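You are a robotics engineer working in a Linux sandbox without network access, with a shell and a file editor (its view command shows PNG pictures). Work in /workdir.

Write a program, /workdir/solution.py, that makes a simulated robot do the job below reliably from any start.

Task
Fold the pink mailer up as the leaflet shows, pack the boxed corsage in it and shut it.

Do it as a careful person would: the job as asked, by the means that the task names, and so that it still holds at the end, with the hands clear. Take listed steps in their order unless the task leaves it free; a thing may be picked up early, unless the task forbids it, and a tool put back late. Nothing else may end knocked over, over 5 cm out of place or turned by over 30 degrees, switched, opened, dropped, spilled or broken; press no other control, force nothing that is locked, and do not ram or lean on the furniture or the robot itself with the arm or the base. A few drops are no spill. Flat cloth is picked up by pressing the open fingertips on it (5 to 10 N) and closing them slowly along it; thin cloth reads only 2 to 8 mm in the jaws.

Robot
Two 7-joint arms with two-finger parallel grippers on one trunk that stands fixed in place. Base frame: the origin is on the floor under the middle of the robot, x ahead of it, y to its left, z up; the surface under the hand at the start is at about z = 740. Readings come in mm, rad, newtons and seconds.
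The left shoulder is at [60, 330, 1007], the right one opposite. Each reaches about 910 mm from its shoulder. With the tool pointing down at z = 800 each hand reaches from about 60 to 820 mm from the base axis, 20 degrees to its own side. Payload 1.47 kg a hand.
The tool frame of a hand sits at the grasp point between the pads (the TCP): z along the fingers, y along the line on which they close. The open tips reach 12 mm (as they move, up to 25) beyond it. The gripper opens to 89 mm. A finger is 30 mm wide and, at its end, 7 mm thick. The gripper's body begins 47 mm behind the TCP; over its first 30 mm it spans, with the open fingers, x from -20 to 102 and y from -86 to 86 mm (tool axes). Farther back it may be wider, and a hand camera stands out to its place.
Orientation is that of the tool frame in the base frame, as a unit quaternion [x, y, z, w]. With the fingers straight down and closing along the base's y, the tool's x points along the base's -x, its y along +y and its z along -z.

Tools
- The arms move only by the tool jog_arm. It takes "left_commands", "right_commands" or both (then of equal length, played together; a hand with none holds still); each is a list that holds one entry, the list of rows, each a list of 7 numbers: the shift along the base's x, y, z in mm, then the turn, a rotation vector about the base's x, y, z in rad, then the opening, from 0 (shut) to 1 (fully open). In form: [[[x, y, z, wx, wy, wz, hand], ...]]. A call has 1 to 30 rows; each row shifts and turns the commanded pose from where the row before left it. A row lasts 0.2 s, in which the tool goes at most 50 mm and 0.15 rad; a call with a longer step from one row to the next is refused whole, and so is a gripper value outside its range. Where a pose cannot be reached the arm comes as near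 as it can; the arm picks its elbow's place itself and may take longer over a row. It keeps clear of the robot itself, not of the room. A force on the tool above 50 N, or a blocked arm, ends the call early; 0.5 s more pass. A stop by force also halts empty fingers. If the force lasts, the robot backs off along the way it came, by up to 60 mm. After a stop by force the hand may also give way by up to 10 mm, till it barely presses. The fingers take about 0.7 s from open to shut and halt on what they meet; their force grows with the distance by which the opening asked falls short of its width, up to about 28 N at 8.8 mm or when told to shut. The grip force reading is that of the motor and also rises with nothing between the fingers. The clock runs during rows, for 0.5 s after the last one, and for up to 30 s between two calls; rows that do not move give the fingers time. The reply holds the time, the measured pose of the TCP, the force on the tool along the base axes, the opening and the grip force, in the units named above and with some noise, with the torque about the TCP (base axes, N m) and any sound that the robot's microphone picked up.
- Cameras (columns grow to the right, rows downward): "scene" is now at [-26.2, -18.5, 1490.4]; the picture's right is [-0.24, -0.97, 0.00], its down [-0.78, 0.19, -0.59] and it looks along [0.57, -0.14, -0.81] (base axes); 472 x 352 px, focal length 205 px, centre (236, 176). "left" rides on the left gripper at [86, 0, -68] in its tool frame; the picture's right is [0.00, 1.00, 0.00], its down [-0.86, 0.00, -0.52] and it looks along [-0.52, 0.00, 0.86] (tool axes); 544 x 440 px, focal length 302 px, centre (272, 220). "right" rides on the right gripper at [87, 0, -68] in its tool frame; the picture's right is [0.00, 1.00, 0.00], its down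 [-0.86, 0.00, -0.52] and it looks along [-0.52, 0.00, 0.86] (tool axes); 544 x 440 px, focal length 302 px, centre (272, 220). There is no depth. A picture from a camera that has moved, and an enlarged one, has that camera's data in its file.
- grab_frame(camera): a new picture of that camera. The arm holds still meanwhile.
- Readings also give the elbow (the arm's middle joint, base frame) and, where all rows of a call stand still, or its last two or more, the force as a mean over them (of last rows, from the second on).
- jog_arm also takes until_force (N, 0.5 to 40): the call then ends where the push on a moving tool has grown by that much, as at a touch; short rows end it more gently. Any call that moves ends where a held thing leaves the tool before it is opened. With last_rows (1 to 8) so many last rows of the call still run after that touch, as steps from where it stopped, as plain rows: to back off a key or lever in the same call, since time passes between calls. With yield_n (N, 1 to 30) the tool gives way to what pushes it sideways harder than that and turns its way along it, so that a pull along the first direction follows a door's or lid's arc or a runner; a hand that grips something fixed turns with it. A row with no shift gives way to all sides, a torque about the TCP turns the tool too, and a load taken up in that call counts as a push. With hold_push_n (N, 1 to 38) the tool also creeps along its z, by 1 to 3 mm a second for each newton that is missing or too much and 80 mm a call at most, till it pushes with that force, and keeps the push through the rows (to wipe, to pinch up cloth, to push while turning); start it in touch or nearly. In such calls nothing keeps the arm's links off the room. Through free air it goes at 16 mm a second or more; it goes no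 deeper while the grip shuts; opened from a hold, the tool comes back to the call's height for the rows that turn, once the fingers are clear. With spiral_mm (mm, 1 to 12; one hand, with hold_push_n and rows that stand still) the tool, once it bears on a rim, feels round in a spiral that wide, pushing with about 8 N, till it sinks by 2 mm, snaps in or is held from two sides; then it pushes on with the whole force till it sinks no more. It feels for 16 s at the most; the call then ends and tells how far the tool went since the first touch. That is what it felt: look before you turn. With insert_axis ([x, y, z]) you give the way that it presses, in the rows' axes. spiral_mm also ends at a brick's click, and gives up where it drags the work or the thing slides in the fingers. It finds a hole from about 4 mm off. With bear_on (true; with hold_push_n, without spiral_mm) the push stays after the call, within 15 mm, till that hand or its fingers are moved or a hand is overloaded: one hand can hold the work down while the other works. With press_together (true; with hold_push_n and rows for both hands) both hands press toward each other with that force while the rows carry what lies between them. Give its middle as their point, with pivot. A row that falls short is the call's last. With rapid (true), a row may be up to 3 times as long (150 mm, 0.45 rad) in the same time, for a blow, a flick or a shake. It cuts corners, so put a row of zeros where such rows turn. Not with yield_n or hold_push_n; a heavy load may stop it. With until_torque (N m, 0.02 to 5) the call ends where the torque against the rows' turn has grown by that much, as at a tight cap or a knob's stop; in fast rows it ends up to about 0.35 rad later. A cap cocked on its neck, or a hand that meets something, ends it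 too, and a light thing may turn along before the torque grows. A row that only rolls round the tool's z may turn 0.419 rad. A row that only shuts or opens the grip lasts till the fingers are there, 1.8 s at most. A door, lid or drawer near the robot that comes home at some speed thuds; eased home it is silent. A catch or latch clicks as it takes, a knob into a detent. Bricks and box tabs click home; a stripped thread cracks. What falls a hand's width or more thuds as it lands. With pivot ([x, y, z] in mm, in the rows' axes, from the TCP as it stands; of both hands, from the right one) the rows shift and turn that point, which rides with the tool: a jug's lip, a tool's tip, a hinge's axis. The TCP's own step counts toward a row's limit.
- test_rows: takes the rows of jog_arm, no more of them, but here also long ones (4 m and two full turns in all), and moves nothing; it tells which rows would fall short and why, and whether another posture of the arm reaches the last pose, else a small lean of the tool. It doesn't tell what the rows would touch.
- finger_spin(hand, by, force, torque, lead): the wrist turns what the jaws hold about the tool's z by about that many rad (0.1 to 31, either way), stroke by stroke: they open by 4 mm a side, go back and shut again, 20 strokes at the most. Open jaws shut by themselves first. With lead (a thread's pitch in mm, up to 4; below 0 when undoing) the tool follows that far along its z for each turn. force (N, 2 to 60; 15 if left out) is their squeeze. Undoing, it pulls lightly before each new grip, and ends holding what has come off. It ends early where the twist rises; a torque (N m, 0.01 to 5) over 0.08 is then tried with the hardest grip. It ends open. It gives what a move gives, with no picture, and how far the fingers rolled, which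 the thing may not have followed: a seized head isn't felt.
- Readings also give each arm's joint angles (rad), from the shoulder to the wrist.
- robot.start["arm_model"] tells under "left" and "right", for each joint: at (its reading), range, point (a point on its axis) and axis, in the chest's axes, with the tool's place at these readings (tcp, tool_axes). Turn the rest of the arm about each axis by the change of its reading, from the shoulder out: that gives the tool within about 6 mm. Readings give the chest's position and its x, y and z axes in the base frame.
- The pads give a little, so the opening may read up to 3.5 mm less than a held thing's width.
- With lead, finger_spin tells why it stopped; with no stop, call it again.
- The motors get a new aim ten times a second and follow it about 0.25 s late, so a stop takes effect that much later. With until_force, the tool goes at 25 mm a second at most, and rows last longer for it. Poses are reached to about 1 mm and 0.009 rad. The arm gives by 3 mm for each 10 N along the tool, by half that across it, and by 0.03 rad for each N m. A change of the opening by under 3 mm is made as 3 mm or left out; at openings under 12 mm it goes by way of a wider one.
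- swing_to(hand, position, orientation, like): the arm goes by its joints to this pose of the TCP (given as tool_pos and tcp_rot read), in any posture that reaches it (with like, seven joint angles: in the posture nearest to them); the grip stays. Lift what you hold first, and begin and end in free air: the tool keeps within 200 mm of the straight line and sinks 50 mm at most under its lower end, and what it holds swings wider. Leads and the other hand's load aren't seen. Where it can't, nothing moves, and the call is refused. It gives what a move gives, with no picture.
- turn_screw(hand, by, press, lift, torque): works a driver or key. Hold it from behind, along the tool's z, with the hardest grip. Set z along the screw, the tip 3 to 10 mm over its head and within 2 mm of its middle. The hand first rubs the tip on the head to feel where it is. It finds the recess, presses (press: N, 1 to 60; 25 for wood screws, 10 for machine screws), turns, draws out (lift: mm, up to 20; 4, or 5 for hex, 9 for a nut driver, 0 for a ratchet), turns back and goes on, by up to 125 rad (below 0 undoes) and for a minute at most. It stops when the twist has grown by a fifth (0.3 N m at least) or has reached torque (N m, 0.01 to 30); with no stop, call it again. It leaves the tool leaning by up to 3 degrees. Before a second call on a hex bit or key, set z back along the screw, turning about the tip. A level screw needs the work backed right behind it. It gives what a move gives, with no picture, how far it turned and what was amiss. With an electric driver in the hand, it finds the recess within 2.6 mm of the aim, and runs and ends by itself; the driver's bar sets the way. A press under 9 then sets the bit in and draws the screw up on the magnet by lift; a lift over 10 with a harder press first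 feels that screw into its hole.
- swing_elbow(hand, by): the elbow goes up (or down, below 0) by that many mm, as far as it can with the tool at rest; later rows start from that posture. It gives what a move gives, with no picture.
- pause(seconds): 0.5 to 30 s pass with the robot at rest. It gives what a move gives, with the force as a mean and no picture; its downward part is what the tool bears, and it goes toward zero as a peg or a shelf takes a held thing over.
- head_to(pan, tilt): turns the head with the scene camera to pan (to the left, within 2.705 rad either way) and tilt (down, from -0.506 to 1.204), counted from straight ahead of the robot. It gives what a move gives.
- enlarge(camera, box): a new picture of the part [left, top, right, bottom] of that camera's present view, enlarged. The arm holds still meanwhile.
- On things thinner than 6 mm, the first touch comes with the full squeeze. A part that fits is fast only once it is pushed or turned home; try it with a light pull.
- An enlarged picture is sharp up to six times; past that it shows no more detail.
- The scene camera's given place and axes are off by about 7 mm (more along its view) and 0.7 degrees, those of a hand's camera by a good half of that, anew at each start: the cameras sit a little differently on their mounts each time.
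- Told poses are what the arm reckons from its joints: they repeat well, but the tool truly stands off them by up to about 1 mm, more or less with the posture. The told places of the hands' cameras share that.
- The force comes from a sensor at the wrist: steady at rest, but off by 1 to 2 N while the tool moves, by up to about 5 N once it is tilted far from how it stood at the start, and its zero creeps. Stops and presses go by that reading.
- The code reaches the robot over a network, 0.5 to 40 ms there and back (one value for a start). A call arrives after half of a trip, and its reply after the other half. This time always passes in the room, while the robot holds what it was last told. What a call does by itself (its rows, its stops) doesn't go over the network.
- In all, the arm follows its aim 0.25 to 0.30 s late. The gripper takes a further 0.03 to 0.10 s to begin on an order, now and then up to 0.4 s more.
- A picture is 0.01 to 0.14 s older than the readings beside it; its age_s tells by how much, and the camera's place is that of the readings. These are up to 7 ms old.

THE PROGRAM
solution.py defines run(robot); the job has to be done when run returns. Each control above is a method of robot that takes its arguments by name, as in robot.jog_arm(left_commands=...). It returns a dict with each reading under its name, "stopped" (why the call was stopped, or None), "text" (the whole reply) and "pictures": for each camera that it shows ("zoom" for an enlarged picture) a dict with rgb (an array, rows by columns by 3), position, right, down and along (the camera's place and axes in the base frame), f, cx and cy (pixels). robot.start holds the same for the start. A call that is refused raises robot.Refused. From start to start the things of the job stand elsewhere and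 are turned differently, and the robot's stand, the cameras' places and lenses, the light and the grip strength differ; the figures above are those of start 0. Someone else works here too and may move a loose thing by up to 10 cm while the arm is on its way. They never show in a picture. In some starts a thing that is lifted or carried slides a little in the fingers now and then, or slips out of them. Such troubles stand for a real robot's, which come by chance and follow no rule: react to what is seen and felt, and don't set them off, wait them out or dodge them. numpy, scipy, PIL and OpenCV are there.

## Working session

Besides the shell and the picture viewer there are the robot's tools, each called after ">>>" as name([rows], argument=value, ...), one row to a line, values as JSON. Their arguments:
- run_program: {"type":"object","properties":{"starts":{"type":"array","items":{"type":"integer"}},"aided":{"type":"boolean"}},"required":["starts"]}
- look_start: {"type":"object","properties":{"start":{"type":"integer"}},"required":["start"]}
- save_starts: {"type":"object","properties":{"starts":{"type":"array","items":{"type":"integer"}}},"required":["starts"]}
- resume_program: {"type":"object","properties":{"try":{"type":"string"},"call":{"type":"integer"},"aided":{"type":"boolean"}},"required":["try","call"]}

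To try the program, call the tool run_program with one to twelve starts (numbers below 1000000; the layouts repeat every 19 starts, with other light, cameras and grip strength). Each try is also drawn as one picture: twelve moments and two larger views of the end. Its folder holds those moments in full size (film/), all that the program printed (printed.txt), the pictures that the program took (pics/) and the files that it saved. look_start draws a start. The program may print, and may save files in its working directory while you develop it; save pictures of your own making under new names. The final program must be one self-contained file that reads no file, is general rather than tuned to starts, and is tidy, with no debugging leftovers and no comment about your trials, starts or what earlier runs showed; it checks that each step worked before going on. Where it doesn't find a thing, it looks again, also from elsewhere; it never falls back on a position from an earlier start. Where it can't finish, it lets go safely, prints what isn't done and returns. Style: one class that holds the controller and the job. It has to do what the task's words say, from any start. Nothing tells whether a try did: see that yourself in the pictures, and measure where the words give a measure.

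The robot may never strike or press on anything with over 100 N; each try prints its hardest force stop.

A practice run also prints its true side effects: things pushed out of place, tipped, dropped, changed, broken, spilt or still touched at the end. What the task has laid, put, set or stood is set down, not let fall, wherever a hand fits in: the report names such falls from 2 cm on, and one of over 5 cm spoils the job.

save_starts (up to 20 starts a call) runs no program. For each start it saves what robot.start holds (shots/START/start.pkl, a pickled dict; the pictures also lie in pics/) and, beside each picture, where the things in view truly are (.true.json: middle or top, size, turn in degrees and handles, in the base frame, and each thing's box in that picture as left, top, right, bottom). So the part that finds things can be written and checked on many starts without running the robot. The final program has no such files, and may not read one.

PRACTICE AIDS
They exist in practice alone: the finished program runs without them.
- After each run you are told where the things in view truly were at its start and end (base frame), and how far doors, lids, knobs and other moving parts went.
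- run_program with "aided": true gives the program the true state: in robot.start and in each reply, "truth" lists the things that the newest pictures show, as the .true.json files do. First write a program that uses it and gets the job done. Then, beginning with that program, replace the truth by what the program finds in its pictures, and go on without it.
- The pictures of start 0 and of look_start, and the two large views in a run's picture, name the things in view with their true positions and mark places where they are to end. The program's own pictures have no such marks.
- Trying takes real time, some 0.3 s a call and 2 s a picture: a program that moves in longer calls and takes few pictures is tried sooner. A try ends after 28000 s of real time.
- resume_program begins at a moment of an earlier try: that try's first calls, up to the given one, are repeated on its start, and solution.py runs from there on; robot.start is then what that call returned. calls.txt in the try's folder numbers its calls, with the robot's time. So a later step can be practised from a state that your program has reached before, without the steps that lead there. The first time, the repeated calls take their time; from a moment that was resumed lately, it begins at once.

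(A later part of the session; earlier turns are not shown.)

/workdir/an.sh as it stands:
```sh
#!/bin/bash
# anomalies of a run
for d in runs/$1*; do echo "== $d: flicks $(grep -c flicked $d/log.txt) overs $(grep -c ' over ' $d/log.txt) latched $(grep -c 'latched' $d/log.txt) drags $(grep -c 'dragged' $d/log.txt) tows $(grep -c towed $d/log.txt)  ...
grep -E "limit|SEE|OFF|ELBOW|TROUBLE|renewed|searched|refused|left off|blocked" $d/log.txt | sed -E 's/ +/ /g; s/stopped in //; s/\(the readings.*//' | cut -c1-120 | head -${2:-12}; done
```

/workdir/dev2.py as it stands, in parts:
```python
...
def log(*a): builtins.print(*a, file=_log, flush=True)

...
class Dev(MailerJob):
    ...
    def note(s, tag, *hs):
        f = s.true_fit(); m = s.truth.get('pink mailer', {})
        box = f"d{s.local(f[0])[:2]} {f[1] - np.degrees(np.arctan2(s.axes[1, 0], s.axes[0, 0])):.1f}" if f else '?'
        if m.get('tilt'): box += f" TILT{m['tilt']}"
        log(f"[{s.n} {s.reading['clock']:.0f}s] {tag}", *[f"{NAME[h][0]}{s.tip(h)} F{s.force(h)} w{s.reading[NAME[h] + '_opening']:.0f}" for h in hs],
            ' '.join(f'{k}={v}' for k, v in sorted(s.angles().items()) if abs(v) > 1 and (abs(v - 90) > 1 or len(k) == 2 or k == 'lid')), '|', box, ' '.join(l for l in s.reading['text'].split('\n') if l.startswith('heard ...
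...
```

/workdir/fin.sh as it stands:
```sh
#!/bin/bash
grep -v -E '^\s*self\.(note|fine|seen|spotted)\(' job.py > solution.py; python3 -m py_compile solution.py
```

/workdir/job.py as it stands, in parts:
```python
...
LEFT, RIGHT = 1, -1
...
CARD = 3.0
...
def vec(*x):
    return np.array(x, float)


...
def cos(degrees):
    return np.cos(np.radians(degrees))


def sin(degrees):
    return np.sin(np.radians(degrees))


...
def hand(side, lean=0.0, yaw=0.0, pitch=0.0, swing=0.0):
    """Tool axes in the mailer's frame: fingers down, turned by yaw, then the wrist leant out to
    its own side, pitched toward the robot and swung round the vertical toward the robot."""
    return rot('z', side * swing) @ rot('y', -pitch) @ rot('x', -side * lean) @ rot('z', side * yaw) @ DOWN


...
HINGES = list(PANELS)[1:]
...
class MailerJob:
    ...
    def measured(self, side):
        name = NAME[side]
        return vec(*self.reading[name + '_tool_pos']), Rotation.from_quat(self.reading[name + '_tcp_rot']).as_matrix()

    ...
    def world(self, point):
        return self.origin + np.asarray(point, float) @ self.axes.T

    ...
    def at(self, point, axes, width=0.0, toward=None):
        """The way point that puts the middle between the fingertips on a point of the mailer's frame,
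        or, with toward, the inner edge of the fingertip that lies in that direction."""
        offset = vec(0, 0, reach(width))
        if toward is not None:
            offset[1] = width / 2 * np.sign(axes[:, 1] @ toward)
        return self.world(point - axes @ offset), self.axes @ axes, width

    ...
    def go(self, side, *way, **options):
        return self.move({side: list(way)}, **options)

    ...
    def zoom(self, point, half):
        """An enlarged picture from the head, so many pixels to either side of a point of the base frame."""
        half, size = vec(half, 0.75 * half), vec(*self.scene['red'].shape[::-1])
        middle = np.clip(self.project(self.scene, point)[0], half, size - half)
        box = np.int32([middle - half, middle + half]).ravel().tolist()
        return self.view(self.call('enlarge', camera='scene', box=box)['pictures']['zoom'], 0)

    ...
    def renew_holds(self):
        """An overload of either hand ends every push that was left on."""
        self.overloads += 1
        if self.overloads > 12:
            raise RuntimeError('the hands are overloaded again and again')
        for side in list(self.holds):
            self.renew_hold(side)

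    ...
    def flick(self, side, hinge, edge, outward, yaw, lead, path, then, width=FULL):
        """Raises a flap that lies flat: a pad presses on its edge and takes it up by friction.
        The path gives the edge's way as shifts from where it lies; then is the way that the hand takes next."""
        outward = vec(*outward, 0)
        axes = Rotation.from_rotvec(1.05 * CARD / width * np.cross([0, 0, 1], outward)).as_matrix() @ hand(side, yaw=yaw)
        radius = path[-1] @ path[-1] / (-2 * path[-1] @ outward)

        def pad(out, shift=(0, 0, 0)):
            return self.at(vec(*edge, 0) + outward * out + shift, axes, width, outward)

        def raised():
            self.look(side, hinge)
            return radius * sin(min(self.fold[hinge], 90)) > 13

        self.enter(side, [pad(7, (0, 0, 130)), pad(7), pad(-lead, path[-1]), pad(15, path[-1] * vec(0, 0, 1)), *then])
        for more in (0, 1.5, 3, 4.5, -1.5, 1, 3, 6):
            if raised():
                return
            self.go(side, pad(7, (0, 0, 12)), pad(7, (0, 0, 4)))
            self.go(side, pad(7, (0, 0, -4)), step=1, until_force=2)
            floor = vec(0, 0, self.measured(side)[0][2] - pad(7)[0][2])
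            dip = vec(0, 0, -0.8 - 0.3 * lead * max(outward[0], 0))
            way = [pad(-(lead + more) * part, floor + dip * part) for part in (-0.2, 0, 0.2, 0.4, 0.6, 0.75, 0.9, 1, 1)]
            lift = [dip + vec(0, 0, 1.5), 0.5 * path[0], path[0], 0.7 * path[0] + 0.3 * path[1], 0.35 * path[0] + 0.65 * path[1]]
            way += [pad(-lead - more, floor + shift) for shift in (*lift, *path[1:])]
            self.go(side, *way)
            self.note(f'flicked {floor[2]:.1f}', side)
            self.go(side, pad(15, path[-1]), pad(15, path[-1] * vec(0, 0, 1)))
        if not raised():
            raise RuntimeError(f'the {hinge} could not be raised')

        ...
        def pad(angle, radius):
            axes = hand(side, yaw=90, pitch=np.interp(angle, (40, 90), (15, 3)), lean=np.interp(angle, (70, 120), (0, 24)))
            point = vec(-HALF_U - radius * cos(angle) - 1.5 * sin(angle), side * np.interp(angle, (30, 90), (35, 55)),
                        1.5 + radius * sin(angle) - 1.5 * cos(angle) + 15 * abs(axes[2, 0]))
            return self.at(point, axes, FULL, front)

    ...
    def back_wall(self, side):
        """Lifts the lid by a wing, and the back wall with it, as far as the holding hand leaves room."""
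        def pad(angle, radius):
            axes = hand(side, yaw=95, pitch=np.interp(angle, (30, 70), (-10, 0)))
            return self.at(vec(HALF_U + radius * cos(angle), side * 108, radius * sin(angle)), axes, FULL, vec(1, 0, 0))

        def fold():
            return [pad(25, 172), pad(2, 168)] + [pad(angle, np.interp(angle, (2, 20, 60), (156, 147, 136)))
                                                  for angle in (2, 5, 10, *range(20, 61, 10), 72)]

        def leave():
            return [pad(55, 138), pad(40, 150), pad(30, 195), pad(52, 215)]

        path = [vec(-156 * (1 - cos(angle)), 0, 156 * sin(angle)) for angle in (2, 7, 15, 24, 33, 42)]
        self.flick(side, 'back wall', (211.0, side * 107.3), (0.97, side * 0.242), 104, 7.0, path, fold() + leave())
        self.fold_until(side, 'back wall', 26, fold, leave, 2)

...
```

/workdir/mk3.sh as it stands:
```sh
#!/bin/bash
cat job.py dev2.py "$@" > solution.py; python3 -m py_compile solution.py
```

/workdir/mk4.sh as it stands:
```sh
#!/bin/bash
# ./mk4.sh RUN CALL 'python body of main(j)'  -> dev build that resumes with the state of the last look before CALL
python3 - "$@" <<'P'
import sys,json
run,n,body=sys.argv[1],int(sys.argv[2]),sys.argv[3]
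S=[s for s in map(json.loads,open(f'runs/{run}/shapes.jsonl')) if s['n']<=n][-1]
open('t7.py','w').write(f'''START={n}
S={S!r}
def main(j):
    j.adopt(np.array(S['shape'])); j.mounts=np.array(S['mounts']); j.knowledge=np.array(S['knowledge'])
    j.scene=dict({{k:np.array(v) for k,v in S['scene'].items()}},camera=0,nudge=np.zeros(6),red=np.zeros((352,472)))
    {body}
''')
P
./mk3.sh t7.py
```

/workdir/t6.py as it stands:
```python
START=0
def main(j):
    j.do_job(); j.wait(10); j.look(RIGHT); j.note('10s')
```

```bash
cd /workdir; ./fin.sh; ./an.sh 093 8 | grep -v -E 'OFF [0-9]+ (left|right) \[ ?-?[0-9]\.[0-9]? -?[0-9]\.[0-9]? -?[0-9]\.[0-9]? ?\]'; for d in runs/093*; do echo $d $(grep flicked $d/log.txt | sed -E 's/.*w(89|64) //; s/\|.*//' | awk '{f="";for(i=1;i<=NF;i++){if($i~/^(fw|bw|riw|liw)=/)f=f" "$i}; printf "[%s ]", f}'); done
```

```text
== runs/093_start101: flicks 10 overs 12 latched 2 drags 1 tows 1 lidback 1 held 1 cors 2 side 2 errs [-0.3  0.   0.1] [0.4 0.2 0.1]
STOP 60 row 13 (left hand): the force on the tool passed its limit at 50 N 
[64 83s] hold renewed l[22.1 29.8 3.6] F[ 2.3 -0.5 29.4] w0 | d[4. 1.1] 1.5 
[79 110s] searched [0. 0. 0.] fw=81 | d[ 0.3 -0. ] 0.2 
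 SEE 79 ('front wall',) [-0.4 0.3 -0. ] ag 0.49 
== runs/093_start105: flicks 5 overs 12 latched 2 drags 1 tows 1 lidback 1 held 1 cors 2 side 2 errs [ 0.8 -0.1  0. ] [0.3 0.3 0.1]
[64 95s] searched [0. 0. 0.] fw=82 | d[-0.6 0.4] 0.1 
 SEE 64 ('front wall',) [ 0.5 -0.1 0.1] ag 0.45 
== runs/093_start106: flicks 6 overs 12 latched 2 drags 1 tows 1 lidback 1 held 1 cors 2 side 2 errs [ 1.1 -0.3 -0. ] [0.3 0.3 0.1]
STOP 54 row 12 (left hand): the force on the tool passed its limit at 50 N 
[58 74s] hold renewed l[22.6 29.6 3.8] F[ 3.8 -0.7 27.4] w0 | d[2.7 0.7] 1.4 
STOP 65 row 10 (left hand): the force on the tool passed its limit at 50 N 
[69 88s] hold renewed l[19.7 28.7 3.8] F[ 3.6 -0.5 27.3] w0 | d[2.5 1.7] 1.3 
== runs/093_start109: flicks 5 overs 12 latched 2 drags 1 tows 1 lidback 1 held 1 cors 2 side 2 errs [ 0.4  0.4 -0. ] [0.3 0.2 0.2]
== runs/093_start110: flicks 4 overs 12 latched 2 drags 1 tows 1 lidback 1 held 1 cors 2 side 2 errs [-0.1  0.5  0.1] [0.4 0.4 0.1]
 SEE 144 ('right front ear',) [-0.3 0.8 0. ] ag 0.69 left lid wing=13(0)
 SEE 149 ('right back ear',) [-0.3 0.8 0. ] ag 0.70 left lid wing=12(0)
== runs/093_start112: flicks 4 overs 12 latched 2 drags 1 tows 1 lidback 1 held 1 cors 2 side 2 errs [0.8 0.7 0. ] [0.3 0.3 0.1]
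== runs/093_start113: flicks 4 overs 12 latched 2 drags 1 tows 1 lidback 1 held 1 cors 2 side 2 errs [-0.   1.2  0.3] [0.3 0.3 0.1]
[64 88s] searched [0. 0. 0.] fw=83 | d[ 0. -1.] -0.0 
 SEE 64 ('front wall',) [-0.1 0.9 0.2] ag 0.48 
== runs/093_start115: flicks 4 overs 12 latched 2 drags 1 tows 1 lidback 1 held 1 cors 2 side 2 errs [-0.1  0.7  0. ] [0.3 0.3 0.1]
runs/093_start101 [ ][ ][ fw=20 ][ fw=81 ][ fw=81 ][ fw=81 ][ fw=81 ][ bw=31 fw=81 ][ bw=72 fw=75 riw=65 ][ bw=87 fw=91 liw=65 ]
runs/093_start105 [ fw=60 ][ bw=3 fw=82 ][ bw=7 fw=82 ][ bw=73 fw=77 riw=66 ][ bw=87 fw=91 liw=65 ]
runs/093_start106 [ ][ fw=6 ][ fw=65 ][ bw=6 fw=82 ][ bw=74 fw=76 riw=64 ][ bw=87 fw=90 liw=62 ]
runs/093_start109 [ fw=58 ][ bw=2 fw=82 ][ bw=33 fw=82 ][ bw=72 fw=77 riw=65 ][ bw=87 fw=90 liw=64 ]
runs/093_start110 [ fw=22 ][ bw=6 fw=82 ][ bw=73 fw=77 riw=65 ][ bw=87 fw=91 liw=62 ]
runs/093_start112 [ fw=60 ][ bw=6 fw=82 ][ bw=71 fw=76 riw=64 ][ bw=87 fw=91 liw=62 ]
runs/093_start113 [ fw=58 ][ bw=33 fw=83 ][ bw=72 fw=77 riw=63 ][ bw=87 fw=91 liw=60 riw=92 ]
runs/093_start115 [ fw=15 ][ bw=6 fw=81 ][ bw=73 fw=76 riw=66 ][ bw=87 fw=91 liw=63 ]
```

```bash
cd /workdir && cut -c1-150 runs/093_start101/log.txt | grep -v plan | sed -n '/front wall done/,/back wall done/p'; for s in 105 109; do cut -c1-150 runs/093_start$s/log.txt | grep -v plan | sed -n '/front wall done/,/back wall over/p' | head -6; done; sed -n '78,88p' runs/093_start101/calls.txt | tr '\n' ';'
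```

```text
[79 110s] front wall done fw=81 | d[ 0.4 -0.3] 0.0 
[86 124s] flicked -0.7 r[121.5 -94.8 104.3] F[ 0.1 -0.2  0.1] w89 fw=81 | d[-0.1 -0.1] -0.2 
[92 134s] flicked -0.8 r[118.9 -94.7 104.9] F[-0.  -0.2  0. ] w89 fw=81 | d[-0.6  0.2] -0.6 
[98 143s] flicked -0.7 r[118.3 -94.2 105.2] F[-0.  -0.3  0.1] w89 fw=81 | d[-0.4  0.2] -0.2 
[104 153s] flicked -0.9 r[116.6 -93.2 105.2] F[-0.1 -0.1  0.4] w89 fw=81 lid=4 | d[-1.5  0.4] -0.9 
[110 162s] flicked -0.3 r[123.3 -95.8 105.2] F[ 2.2 -0.4 -0.1] w89 bw=31 fw=81 lid=20 rlw=3 | d[-0.2  0.2] -0.4 
[114 168s] back wall over r[  53.6 -104.7  128.4] F[ 1.2 -0.9  0. ] w89 l[17.4 28.3  3.7] F[-2.7  3.5 33. ] w0 bw=63 fw=81 lid=19 rlw=3 | d[0.2 0.3] -
[118 172s] back wall done bw=28 fw=81 lid=7 | d[0.3 0.3] -0.1 
[64 95s] front wall done fw=82 | d[-0.5  0.1] -0.1 
[72 111s] flicked 0.6 r[120.7 -94.8 106.4] F[ 0.1 -0.5  0.2] w89 bw=3 fw=82 | d[-1.7  0.6] -0.2 
[78 120s] flicked 0.2 r[120.3 -94.4 105.9] F[-0.  -0.3  0. ] w89 bw=7 fw=82 lid=-2 | d[-1.9  0.5] -0.3 
[82 125s] back wall over r[  55.7 -104.   129.2] F[ 1.6 -0.6  1.1] w89 l[17.3 30.2  3.9] F[ 3.2  1.5 28.6] w0 bw=67 fw=82 lid=10 rlw=3 | d[-1.3  0.4] 
[65 89s] front wall done fw=82 | d[-0.4  0. ] 0.1 
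[72 103s] flicked -0.3 r[121.1 -95.1 105.2] F[-0.3  0.   0.4] w89 bw=2 fw=82 | d[-1.5 -0. ] -0.6 
[78 112s] flicked 0.1 r[122.7 -96.8 107.3] F[ 3.9 -2.8  1.5] w89 bw=33 fw=82 lid=14 rlw=3 | d[-1.9 -0.4] -0.5 
[82 117s] back wall over r[  54.  -103.6  128.7] F[0.7 0.1 0.6] w89 l[17.8 30.2  4.2] F[ 2.   1.4 29.9] w0 bw=67 fw=82 lid=11 rlw=3 | d[-0.5 -0.6] 0.1
78 109.9 s enlarge;79 110.0 s grab_frame;80 112.6 s jog_arm;81 114.9 s jog_arm;82 114.9 s enlarge;83 114.9 s grab_frame;84 117.2 s jog_arm;85 119.2 s jog_arm;86 124.3 s jog_arm;87 125.3 s jog_arm;88 125.3 s enlarge;
```

```bash
cd /workdir && cat > bf.sh <<'EOF'
#!/bin/bash
# ./bf.sh 'list of (lead, z) steps'
./mk4.sh 093_start101 83 'out = vec(0.97, -0.242, 0); ax = Rotation.from_rotvec(1.05 * CARD / 89 * np.cross([0, 0, 1], out)).as_matrix() @ hand(RIGHT, yaw=104)
    P = lambda u, z: j.at(vec(211, -107.3, 0) - out * u + vec(-156 + np.sqrt(156**2 - max(z, 0)**2), 0, z), ax, 89, out)
    j.go(RIGHT, P(-7, 12), P(-7, 4)); j.go(RIGHT, P(-7, -4), step=1, until_force=2); fl = j.measured(RIGHT)[0][2] - P(-7, 0)[0][2]; log(fl)
    for u, z in '"$1"':
        st = j.go(RIGHT, P(u, fl + z)); j.zoom(j.world((100, 0, 0)), 60); j.note(f"u{u} z{z} {[j.truth[n][chr(110)+chr(111)+chr(119)] for n in j.truth if n[12:] in HINGES[1:3] + HINGES[-1:]]}", RIGHT)
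        if st: log(st); break'
EOF
chmod +x bf.sh; ./bf.sh '((0, 0), (2.5, -1), (5, -2), (7, -2.8), (7, -1.3), (7, 1), (7, 2.7), (7, 5.4), (7, 9.5), (7, 14), (7, 19), (7, 30), (7, 40), (7, 63))'
```

```text
(no output)
```

>>> resume_program(try="093_start101", call=83, aided=true)

```text
start 101: the program ran to its end; ended at 130 s after 30 calls; force stops 1, the hardest at 50 N; side effects: mailer is still touched; picture: runs/094_start101/film.png
truly, at the start (base frame, mm): pink mailer middle [358.0, -1.0, 741.0], turned -65.0 degrees; boxed corsage middle [480.0, -274.0, 757.0], turned 47.0 degrees; pink mailer inside top [362.0, 1.0, 743.0], turned -65.0 degrees; pink mailer left lid wing middle [470.0, 165.0, 741.0], turned to 0.0 degrees (shut 90.0, open 0.0); pink mailer lid middle [513.0, 71.0, 741.0], turned to -0.0 degrees (shut 90.0, open 0.0); pink mailer back wall middle [436.0, 35.0, 741.0], turned to -0.0 degrees (shut 90.0, open 0.0); pink mailer left back ear middle [387.0, 139.0, 741.0], turned to 0.0 degrees (shut 90.0, open 0.0); pink mailer tuck flap middle [586.0, 104.0, 741.0], turned to -0.0 degrees (shut 90.0, open 0.0); pink mailer left outer wall middle [306.0, 111.0, 741.0], turned to -0.0 degrees (shut 90.0, open 0.0); pink mailer left wall top middle [293.0, 141.0, 741.0], turned to 0.0 degrees (shut 90.0, open 0.0); pink mailer right lid wing middle [557.0, -23.0, 741.0], turned to 0.0 degrees (shut 90.0, open 0.0); pink mailer right back ear middle [483.0, -70.0, 741.0], turned to 0.0 degrees (shut 90.0, open 0.0); pink mailer left inner wall middle [279.0, 170.0, 741.0], turned to 0.0 degrees (shut 90.0, open 0.0); pink mailer right inner wall middle [437.0, -171.0, 741.0], turned to 0.0 degrees (shut 90.0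, open 0.0); pink mailer left front ear middle [233.0, 68.0, 741.0], turned to -0.0 degrees (shut 90.0, open 0.0); pink mailer right outer wall middle [409.0, -112.0, 741.0], turned to -0.0 degrees (shut 90.0, open 0.0)
truly, at the end (base frame, mm): pink mailer middle [364.0, 187.0, 741.0], turned -87.0 degrees; boxed corsage middle [480.0, -274.0, 757.0], turned 47.0 degrees; pink mailer inside top [368.0, 188.0, 743.0], turned -87.0 degrees; pink mailer right lid wing middle [540.0, 92.0, 742.0], turned to 1.1 degrees (shut 90.0, open 0.0); pink mailer back wall middle [450.0, 191.0, 741.0], turned to 0.0 degrees (shut 90.0, open 0.0); pink mailer left outer wall middle [358.0, 310.0, 742.0], turned to 0.2 degrees (shut 90.0, open 0.0); pink mailer front wall middle [303.0, 185.0, 770.0], turned to 81.0 degrees (shut 90.0, open 0.0); pink mailer left back ear middle [443.0, 306.0, 742.0], turned to 1.3 degrees (shut 90.0, open 0.0); pink mailer right back ear middle [454.0, 77.0, 742.0], turned to 1.1 degrees (shut 90.0, open 0.0); pink mailer left front ear middle [297.0, 299.0, 769.0], turned to -0.9 degrees (shut 90.0, open 0.0); pink mailer left wall top middle [357.0, 343.0, 742.0], turned to -0.0 degrees (shut 90.0, open 0.0); pink mailer lid middle [534.0, 195.0, 742.0], turned to 0.3 degrees (shut 90.0, open 0.0); pink mailer left inner wall middle [355.0, 375.0, 742.0], turned to -0.0 degrees (shut 90.0, open 0.0); pink mailer tuck flap middle [615.0, 199.0, 742.0], turned to -0.3 degrees (shut 90.0, open 0.0); pink mailer left lid wing middle [530.0, 299.0, 742.0], turned to -0.0 degrees (shut 90.0, open 0.0); pink mailer right outer wall middle [369.0, 65.0, 742.0], turned to 0.1 degrees (shut 90.0, open 0.0)
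truly, parts that move: pink mailer left lid wing turns from 90 (shut) to 0 (open) degrees: 0 at the start, 0 to 0 on the way, -0 at the end; pink mailer lid turns from 90 (shut) to 0 (open) degrees: -0 at the start, -0.1 to 8.3 on the way, 0.3 at the end; pink mailer back wall turns from 90 (shut) to 0 (open) degrees: -0 at the start, -0 to 9.5 on the way, 0 at the end; pink mailer left back ear turns from 90 (shut) to 0 (open) degrees: 0 at the start, 0 to 1.7 on the way, 1.3 at the end; pink mailer tuck flap turns from 90 (shut) to 0 (open) degrees: -0 at the start, -0.3 to -0 on the way, -0.3 at the end; pink mailer left outer wall turns from 90 (shut) to 0 (open) degrees: -0 at the start, -0 to 0.8 on the way, 0.2 at the end; pink mailer left wall top turns from 90 (shut) to 0 (open) degrees: 0 at the start, 0 to 0 on the way, -0 at the end; pink mailer right lid wing turns from 90 (shut) to 0 (open) degrees: 0 at the start, 0 to 2.3 on the way, 1.1 at the end
```

```bash
cd /workdir && grep -v OFF runs/094_start101/log.txt | cut -c1-200
```

```text
-0.8756600323602015
[87 120s] u0 z0 [0.4, 0.0, 0.0] r[169.4 -97.    1.6] F[ 2.6 -0.4 -0.3] w89 fw=81 | d[ 0.3 -0.1] 0.0 
[89 120s] u2.5 z-1 [0.0, 0.0, 0.1] r[169.1 -96.7   0.8] F[ 5.  -0.9  0.6] w89 fw=81 | d[ 0.3 -0.1] 0.0 
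[91 121s] u5 z-2 [0.0, 0.1, 0.2] r[168.5 -96.9   0.9] F[ 6.5 -1.5  0.8] w89 fw=81 | d[-0.1 -0.1] -0.2 
[93 122s] u7 z-2.8 [0.0, 0.1, 0.2] r[167.5 -97.6   1.1] F[ 8.1 -2.   1.6] w89 fw=81 | d[-0.5  0.4] -0.6 
[95 123s] u7 z-1.3 [0.0, 0.1, 0.3] r[167.  -98.1   1.1] F[ 8.  -1.9  0.7] w89 fw=81 | d[-0.7  0.4] -0.6 
[97 124s] u7 z1 [0.4, 0.3, 0.3] r[166.9 -98.1   2.3] F[ 7.6 -2.8 -0.1] w89 fw=81 | d[-1.1  0.4] -0.8 
[99 124s] u7 z2.7 [0.8, 0.6, 0.7] r[166.7 -98.1   4.1] F[ 7.6 -2.7 -0.1] w89 fw=81 | d[-1.1  0.4] -0.8 
[101 125s] u7 z5.4 [1.3, 0.9, 1.2] r[166.5 -98.2   6.4] F[ 7.4 -3.  -0.1] w89 fw=81 | d[-1.3  0.4] -0.8 
[103 126s] u7 z9.5 [2.3, 1.2, 2.1] r[166.  -98.1  10.9] F[ 6.9 -3.2 -0.2] w89 bw=2 fw=81 lid=2 | d[-1.3  0.4] -0.8 
[105 127s] u7 z14 [3.3, 1.2, 3.2] r[165.6 -98.3  15.7] F[ 7.4 -2.  -0.1] w89 bw=3 fw=81 lid=3 | d[-1.3  0.4] -0.8 
[107 128s] u7 z19 [4.4, 1.4, 4.2] r[165.  -98.1  20.1] F[ 6.1 -2.6 -0.1] w89 bw=4 fw=81 lid=4 | d[-1.3  0.4] -0.8 
[109 128s] u7 z30 [6.8, 1.8, 6.4] r[162.8 -97.8  30.8] F[ 6.2 -2.6  0.1] w89 bw=7 fw=81 lid=6 rlw=2 | d[-1.5  0.4] -0.6 
[111 129s] u7 z40 [9.5, 2.3, 8.3] r[160.1 -98.   41.3] F[ 5.8 -3.   0.4] w89 bw=10 fw=81 lid=8 rlw=2 | d[-1.5  0.4] -0.6 
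[113 130s] u7 z63 [0.0, 1.1, 0.3] r[148.7 -94.7  63.4] F[-0.  -0.3  0. ] w89 fw=81 | d[-1.5  0.4] -0.6 
real 33
```

```bash
cd /workdir && python3 - <<'EOF'
s = open('job.py').read()
def rep(a, b):
    global s
    assert s.count(a) == 1, (a, s.count(a))
    s = s.replace(a, b)
rep("""            way += [pad(-lead - more, floor + shift) for shift in (*lift, *path[1:])]
            self.go(side, *way)
""", """            way += [pad(-lead - more, floor + shift) for shift in (*lift, *path[1:])]
            self.go(side, *way, step=9)
""")
open('job.py', 'w').write(s)
EOF
./mk4.sh 093_start101 83 'j.holds[LEFT] = (j.here(LEFT, (2, 0, 4)), 30, vec(-7.6, 1.2, 0), 0, 4); j.strain[LEFT] = vec(-10, 1, -11); j.back_wall(RIGHT)'
```

```text
(no output)
```

>>> resume_program(try="093_start101", call=83, aided=true)

```text
start 101: the program ran to its end; ended at 148 s after 20 calls; force stops 0; side effects: mailer is still touched; picture: runs/095_start101/film.png
truly, at the start (base frame, mm): pink mailer middle [358.0, -1.0, 741.0], turned -65.0 degrees; boxed corsage middle [480.0, -274.0, 757.0], turned 47.0 degrees; pink mailer inside top [362.0, 1.0, 743.0], turned -65.0 degrees; pink mailer left lid wing middle [470.0, 165.0, 741.0], turned to 0.0 degrees (shut 90.0, open 0.0); pink mailer lid middle [513.0, 71.0, 741.0], turned to -0.0 degrees (shut 90.0, open 0.0); pink mailer back wall middle [436.0, 35.0, 741.0], turned to -0.0 degrees (shut 90.0, open 0.0); pink mailer left back ear middle [387.0, 139.0, 741.0], turned to 0.0 degrees (shut 90.0, open 0.0); pink mailer tuck flap middle [586.0, 104.0, 741.0], turned to -0.0 degrees (shut 90.0, open 0.0); pink mailer left outer wall middle [306.0, 111.0, 741.0], turned to -0.0 degrees (shut 90.0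, open 0.0); pink mailer left wall top middle [293.0, 141.0, 741.0], turned to 0.0 degrees (shut 90.0, open 0.0); pink mailer right lid wing middle [557.0, -23.0, 741.0], turned to 0.0 degrees (shut 90.0, open 0.0); pink mailer right back ear middle [483.0, -70.0, 741.0], turned to 0.0 degrees (shut 90.0, open 0.0); pink mailer left inner wall middle [279.0, 170.0, 741.0], turned to 0.0 degrees (shut 90.0, open 0.0); pink mailer right inner wall middle [437.0, -171.0, 741.0], turned to 0.0 degrees (shut 90.0, open 0.0); pink mailer left front ear middle [233.0, 68.0, 741.0], turned to -0.0 degrees (shut 90.0, open 0.0); pink mailer right outer wall middle [409.0, -112.0, 741.0], turned to -0.0 degrees (shut 90.0, open 0.0)
truly, at the end (base frame, mm): pink mailer middle [363.0, 187.0, 741.0], turned -88.0 degrees; boxed corsage middle [480.0, -274.0, 757.0], turned 47.0 degrees; pink mailer inside top [367.0, 188.0, 743.0], turned -88.0 degrees; pink mailer back wall middle [445.0, 191.0, 756.0], turned to 30.4 degrees (shut 90.0, open 0.0); pink mailer left outer wall middle [358.0, 310.0, 742.0], turned to 0.2 degrees (shut 90.0, open 0.0); pink mailer front wall middle [302.0, 185.0, 770.0], turned to 80.9 degrees (shut 90.0, open 0.0); pink mailer left front ear middle [297.0, 300.0, 769.0], turned to -0.9 degrees (shut 90.0, open 0.0); pink mailer left wall top middle [357.0, 343.0, 742.0], turned to -0.1 degrees (shut 90.0, open 0.0); pink mailer right lid wing middle [522.0, 90.0, 800.0], turned to 1.4 degrees (shut 90.0, open 0.0); pink mailer lid middle [517.0, 193.0, 800.0], turned to 0.6 degrees (shut 90.0, open 0.0); pink mailer left inner wall middle [356.0, 375.0, 742.0], turned to -0.0 degrees (shut 90.0, open 0.0); pink mailer left lid wing middle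 [514.0, 297.0, 800.0], turned to 0.0 degrees (shut 90.0, open 0.0); pink mailer tuck flap middle [587.0, 196.0, 841.0], turned to -0.0 degrees (shut 90.0, open 0.0); pink mailer right outer wall middle [368.0, 65.0, 742.0], turned to 0.1 degrees (shut 90.0, open 0.0); pink mailer right back ear middle [448.0, 76.0, 756.0], turned to 1.1 degrees (shut 90.0, open 0.0); pink mailer right front ear middle [306.0, 70.0, 769.0], turned to -0.9 degrees (shut 90.0, open 0.0)
truly, parts that move: pink mailer left lid wing turns from 90 (shut) to 0 (open) degrees: 0 at the start, 0 to 0 on the way, 0 at the end; pink mailer lid turns from 90 (shut) to 0 (open) degrees: -0 at the start, -1.7 to 10.5 on the way, 0.6 at the end; pink mailer back wall turns from 90 (shut) to 0 (open) degrees: -0 at the start, -0 to 68.3 on the way, 30.4 at the end; pink mailer left back ear turns from 90 (shut) to 0 (open) degrees: 0 at the start, 0 to 0 on the way, 0 at the end; pink mailer tuck flap turns from 90 (shut) to 0 (open) degrees: -0 at the start, -0 to -0 on the way, -0 at the end; pink mailer left outer wall turns from 90 (shut) to 0 (open) degrees: -0 at the start, -0 to 0.2 on the way, 0.2 at the end; pink mailer left wall top turns from 90 (shut) to 0 (open) degrees: 0 at the start, -0.1 to 0 on the way, -0.1 at the end; pink mailer right lid wing turns from 90 (shut) to 0 (open) degrees: 0 at the start, 0 to 3.3 on the way, 1.4 at the end
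```

```bash
cd /workdir && grep -v OFF runs/095_start101/log.txt | cut -c1-150
```

```text
[89 128s] flicked -1.0 r[119.8 -94.4 105. ] F[-0.  -0.3 -0.2] w89 fw=81 | d[-0.2 -0.1] -0.2 
[95 139s] flicked -0.7 r[119.1 -94.  105.2] F[-0.2 -0.5  0.4] w89 bw=6 fw=81 lid=-2 | d[-1.2  0.3] -0.6 
[99 144s] back wall over r[  54.8 -104.6  128.6] F[1.6 0.4 0.1] w89 l[17.  28.3  3.8] F[ 0.4  1.9 30.2] w0 bw=68 fw=81 lid=10 rlw=3 | d[0.3 0.1] 0.1 
[103 148s] back wall done bw=30 fw=81 | d[0.4 0.1] 0.2 
errs [-0.4 -0.  -0.1] [0.1 0.1 0.1]
real 74
```

```bash
cd /workdir && python3 - <<'EOF'
s = open('job.py').read()
def rep(a, b):
    global s
    assert s.count(a) == 1, (a, s.count(a))
    s = s.replace(a, b)
rep("""        axes = Rotation.from_rotvec(1.05 * CARD / width * np.cross([0, 0, 1], outward)).as_matrix() @ hand(side, yaw=yaw)
        radius""", """        radius""")
rep("""        def pad(out, shift=(0, 0, 0)):
            return self.at(vec(*edge, 0) + outward * out + shift, axes, width, outward)
""", """        def pad(out, shift=(0, 0, 0)):
            tilt = 1.05 * CARD / width + np.interp(shift[2], (6, 36), (0, 0.16)) * (out < 0)
            axes = Rotation.from_rotvec(tilt * np.cross([0, 0, 1], outward)).as_matrix() @ hand(side, yaw=yaw)
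            return self.at(vec(*edge, 0) + outward * out + shift, axes, width, outward)
""")
rep('''        """Raises a flap that lies flat: a pad presses on its edge and takes it up by friction.
''', '''        """Raises a flap that lies flat: a pad presses on its edge, takes it up by friction and then tilts in under it.
''')
rep("for more in (0, 1.5, 3, 4.5, -1.5, 1, 3, 6):", "for more in (0, 1.5, -1.5, 3, 0, 4.5, -1.5, 1, 3, -2.5, 6, 0):")
rep("if self.overloads > 12:", "if self.overloads > 20:")
open('job.py', 'w').write(s)
EOF
./mk4.sh 093_start101 83 'j.holds[LEFT] = (j.here(LEFT, (2, 0, 4)), 30, vec(-7.6, 1.2, 0), 0, 4); j.strain[LEFT] = vec(-10, 1, -11); j.back_wall(RIGHT)'
```

```text
(no output)
```

>>> resume_program(try="093_start101", call=83, aided=true)

```text
start 101: the program ran to its end; ended at 149 s after 20 calls; force stops 0; side effects: mailer is still touched; picture: runs/096_start101/film.png
truly, at the start (base frame, mm): pink mailer middle [358.0, -1.0, 741.0], turned -65.0 degrees; boxed corsage middle [480.0, -274.0, 757.0], turned 47.0 degrees; pink mailer inside top [362.0, 1.0, 743.0], turned -65.0 degrees; pink mailer left lid wing middle [470.0, 165.0, 741.0], turned to 0.0 degrees (shut 90.0, open 0.0); pink mailer lid middle [513.0, 71.0, 741.0], turned to -0.0 degrees (shut 90.0, open 0.0); pink mailer back wall middle [436.0, 35.0, 741.0], turned to -0.0 degrees (shut 90.0, open 0.0); pink mailer left back ear middle [387.0, 139.0, 741.0], turned to 0.0 degrees (shut 90.0, open 0.0); pink mailer tuck flap middle [586.0, 104.0, 741.0], turned to -0.0 degrees (shut 90.0, open 0.0); pink mailer left outer wall middle [306.0, 111.0, 741.0], turned to -0.0 degrees (shut 90.0, open 0.0); pink mailer left wall top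 middle [293.0, 141.0, 741.0], turned to 0.0 degrees (shut 90.0, open 0.0); pink mailer right lid wing middle [557.0, -23.0, 741.0], turned to 0.0 degrees (shut 90.0, open 0.0); pink mailer right back ear middle [483.0, -70.0, 741.0], turned to 0.0 degrees (shut 90.0, open 0.0); pink mailer left inner wall middle [279.0, 170.0, 741.0], turned to 0.0 degrees (shut 90.0, open 0.0); pink mailer right inner wall middle [437.0, -171.0, 741.0], turned to 0.0 degrees (shut 90.0, open 0.0); pink mailer left front ear middle [233.0, 68.0, 741.0], turned to -0.0 degrees (shut 90.0, open 0.0); pink mailer right outer wall middle [409.0, -112.0, 741.0], turned to -0.0 degrees (shut 90.0, open 0.0)
truly, at the end (base frame, mm): pink mailer middle [363.0, 187.0, 741.0], turned -88.0 degrees; boxed corsage middle [480.0, -274.0, 757.0], turned 47.0 degrees; pink mailer inside top [367.0, 188.0, 743.0], turned -88.0 degrees; pink mailer back wall middle [445.0, 190.0, 756.0], turned to 30.3 degrees (shut 90.0, open 0.0); pink mailer left outer wall middle [358.0, 310.0, 742.0], turned to 0.1 degrees (shut 90.0, open 0.0); pink mailer front wall middle [301.0, 185.0, 770.0], turned to 81.0 degrees (shut 90.0, open 0.0); pink mailer left front ear middle [297.0, 300.0, 769.0], turned to -0.9 degrees (shut 90.0, open 0.0); pink mailer left wall top middle [357.0, 343.0, 742.0], turned to -0.1 degrees (shut 90.0, open 0.0); pink mailer right lid wing middle [521.0, 89.0, 800.0], turned to 1.4 degrees (shut 90.0, open 0.0); pink mailer lid middle [517.0, 193.0, 799.0], turned to 0.5 degrees (shut 90.0, open 0.0); pink mailer left inner wall middle [356.0, 375.0, 742.0], turned to -0.0 degrees (shut 90.0, open 0.0); pink mailer tuck flap middle [586.0, 195.0, 841.0], turned to -0.2 degrees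 (shut 90.0, open 0.0); pink mailer left lid wing middle [514.0, 296.0, 800.0], turned to -0.0 degrees (shut 90.0, open 0.0); pink mailer right outer wall middle [367.0, 65.0, 742.0], turned to 0.1 degrees (shut 90.0, open 0.0); pink mailer right back ear middle [447.0, 75.0, 756.0], turned to 1.1 degrees (shut 90.0, open 0.0); pink mailer right front ear middle [305.0, 71.0, 769.0], turned to -0.9 degrees (shut 90.0, open 0.0)
truly, parts that move: pink mailer left lid wing turns from 90 (shut) to 0 (open) degrees: 0 at the start, 0 to 0 on the way, -0 at the end; pink mailer lid turns from 90 (shut) to 0 (open) degrees: -0 at the start, -1.8 to 13.7 on the way, 0.5 at the end; pink mailer back wall turns from 90 (shut) to 0 (open) degrees: -0 at the start, -0 to 68.3 on the way, 30.3 at the end; pink mailer left back ear turns from 90 (shut) to 0 (open) degrees: 0 at the start, 0 to 0 on the way, 0 at the end; pink mailer tuck flap turns from 90 (shut) to 0 (open) degrees: -0 at the start, -0.2 to -0 on the way, -0.2 at the end; pink mailer left outer wall turns from 90 (shut) to 0 (open) degrees: -0 at the start, -0 to 0.2 on the way, 0.1 at the end; pink mailer left wall top turns from 90 (shut) to 0 (open) degrees: 0 at the start, -0.1 to 0 on the way, -0.1 at the end; pink mailer right lid wing turns from 90 (shut) to 0 (open) degrees: 0 at the start, -0.2 to 2.7 on the way, 1.4 at the end
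```

```bash
cd /workdir && cat runs/096_start101/log.txt | cut -c1-150
```

```text
[89 127s] flicked -1.0 r[121.9 -95.2 113. ] F[-0.  -0.2 -0.1] w89 bw=4 fw=81 | d[-1.2  0.3] -0.8 
[95 139s] flicked -0.5 r[125.4 -97.3 113.5] F[ 4.9 -3.7  2.2] w89 bw=34 fw=81 lid=14 rlw=3 | d[-1.2  0.1] -0.5 
[99 144s] back wall over r[  54.6 -104.1  128.6] F[1.3 0.1 0. ] w89 l[17.1 28.4  3.7] F[-0.4  1.8 30.7] w0 bw=68 fw=81 lid=10 rlw=3 | d[ 0.2 -0.1] 0.0
[103 149s] back wall done bw=30 fw=81 | d[ 0.3 -0.2] 0.1 
errs [-0.2  0.   0. ] [0.2 0.2 0.1]
real 85
```

```bash
cd /workdir && python3 - <<'EOF'
s = open('job.py').read()
def rep(a, b):
    global s
    assert s.count(a) == 1, (a, s.count(a))
    s = s.replace(a, b)
rep("path = [vec(-156 * (1 - cos(angle)), 0, 156 * sin(angle)) for angle in (2, 7, 15, 24, 33, 42)]",
    "path = [vec(-156 * (1 - cos(angle)) - min(angle, 15) / 7, 0, 156 * sin(angle)) for angle in (2, 7, 15, 24, 33, 42)]")
open('job.py', 'w').write(s)
EOF
./mk4.sh 093_start101 83 'j.holds[LEFT] = (j.here(LEFT, (2, 0, 4)), 30, vec(-7.6, 1.2, 0), 0, 4); j.strain[LEFT] = vec(-10, 1, -11); j.back_wall(RIGHT)'
```

```text
(no output)
```

>>> resume_program(try="093_start101", call=83, aided=true)

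```text
start 101: the program ran to its end; ended at 137 s after 14 calls; force stops 0; side effects: mailer is still touched; picture: runs/097_start101/film.png
truly, at the start (base frame, mm): pink mailer middle [358.0, -1.0, 741.0], turned -65.0 degrees; boxed corsage middle [480.0, -274.0, 757.0], turned 47.0 degrees; pink mailer inside top [362.0, 1.0, 743.0], turned -65.0 degrees; pink mailer left lid wing middle [470.0, 165.0, 741.0], turned to 0.0 degrees (shut 90.0, open 0.0); pink mailer lid middle [513.0, 71.0, 741.0], turned to -0.0 degrees (shut 90.0, open 0.0); pink mailer back wall middle [436.0, 35.0, 741.0], turned to -0.0 degrees (shut 90.0, open 0.0); pink mailer left back ear middle [387.0, 139.0, 741.0], turned to 0.0 degrees (shut 90.0, open 0.0); pink mailer tuck flap middle [586.0, 104.0, 741.0], turned to -0.0 degrees (shut 90.0, open 0.0); pink mailer left outer wall middle [306.0, 111.0, 741.0], turned to -0.0 degrees (shut 90.0, open 0.0); pink mailer left wall top middle [293.0, 141.0, 741.0], turned to 0.0 degrees (shut 90.0, open 0.0); pink mailer right lid wing middle [557.0, -23.0, 741.0], turned to 0.0 degrees (shut 90.0, open 0.0); pink mailer right back ear middle [483.0, -70.0, 741.0], turned to 0.0 degrees (shut 90.0, open 0.0); pink mailer left inner wall middle [279.0, 170.0, 741.0], turned to 0.0 degrees (shut 90.0, open 0.0); pink mailer right inner wall middle [437.0, -171.0, 741.0], turned to 0.0 degrees (shut 90.0, open 0.0); pink mailer left front ear middle [233.0, 68.0, 741.0], turned to -0.0 degrees (shut 90.0, open 0.0); pink mailer right outer wall middle [409.0, -112.0, 741.0], turned to -0.0 degrees (shut 90.0, open 0.0)
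truly, at the end (base frame, mm): pink mailer middle [363.0, 187.0, 741.0], turned -88.0 degrees; boxed corsage middle [480.0, -274.0, 757.0], turned 47.0 degrees; pink mailer inside top [367.0, 188.0, 743.0], turned -88.0 degrees; pink mailer back wall middle [445.0, 191.0, 756.0], turned to 30.0 degrees (shut 90.0, open 0.0); pink mailer left outer wall middle [358.0, 310.0, 742.0], turned to 0.1 degrees (shut 90.0, open 0.0); pink mailer front wall middle [302.0, 185.0, 770.0], turned to 81.0 degrees (shut 90.0, open 0.0); pink mailer left front ear middle [297.0, 300.0, 769.0], turned to -0.9 degrees (shut 90.0, open 0.0); pink mailer left wall top middle [357.0, 343.0, 742.0], turned to -0.0 degrees (shut 90.0, open 0.0); pink mailer right lid wing middle [522.0, 90.0, 801.0], turned to 1.4 degrees (shut 90.0, open 0.0); pink mailer lid middle [517.0, 194.0, 800.0], turned to 2.0 degrees (shut 90.0, open 0.0); pink mailer left inner wall middle [356.0, 375.0, 742.0], turned to -0.0 degrees (shut 90.0, open 0.0); pink mailer tuck flap middle [586.0, 197.0, 843.0], turned to -0.0 degrees (shut 90.0, open 0.0); pink mailer left lid wing middle [514.0, 297.0, 801.0], turned to 0.0 degrees (shut 90.0, open 0.0); pink mailer right outer wall middle [368.0, 64.0, 742.0], turned to 0.1 degrees (shut 90.0, open 0.0); pink mailer right back ear middle [449.0, 76.0, 756.0], turned to 1.1 degrees (shut 90.0, open 0.0); pink mailer right front ear middle [307.0, 70.0, 769.0], turned to -0.9 degrees (shut 90.0, open 0.0)
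truly, parts that move: pink mailer left lid wing turns from 90 (shut) to 0 (open) degrees: 0 at the start, 0 to 0 on the way, 0 at the end; pink mailer lid turns from 90 (shut) to 0 (open) degrees: -0 at the start, -0.5 to 15.3 on the way, 2 at the end; pink mailer back wall turns from 90 (shut) to 0 (open) degrees: -0 at the start, -0 to 67.5 on the way, 30 at the end; pink mailer left back ear turns from 90 (shut) to 0 (open) degrees: 0 at the start, 0 to 0 on the way, 0 at the end; pink mailer tuck flap turns from 90 (shut) to 0 (open) degrees: -0 at the start, -0 to -0 on the way, -0 at the end; pink mailer left outer wall turns from 90 (shut) to 0 (open) degrees: -0 at the start, -0 to 0.2 on the way, 0.1 at the end; pink mailer left wall top turns from 90 (shut) to 0 (open) degrees: 0 at the start, 0 to 0 on the way, -0 at the end; pink mailer right lid wing turns from 90 (shut) to 0 (open) degrees: 0 at the start, 0 to 4.3 on the way, 1.4 at the end
```

```bash
cd /workdir && cat runs/097_start101/log.txt | cut -c1-150
```

```text
[89 127s] flicked -1.1 r[123.3 -98.7 114.3] F[ 4.6 -2.7  1.9] w89 bw=32 fw=81 lid=15 rlw=4 | d[-1.6  0.4] -1.0 
[93 133s] back wall over r[  53.1 -105.3  129.2] F[ 1.4  0.2 -0.1] w89 l[17.1 28.4  3.7] F[ 0.7  1.5 30. ] w0 bw=67 fw=81 lid=12 rlw=3 | d[-0.1  0.1] 
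[97 137s] back wall done bw=30 fw=81 lid=2 | d[0.1 0. ] 0.0 
errs [-0.2 -0.   0.1] [0.1 0.1 0.1]
real 55
```

```bash
cd /workdir && cp job.py job_v8.py && ./mk3.sh t6.py
```

```text
(no output)
```

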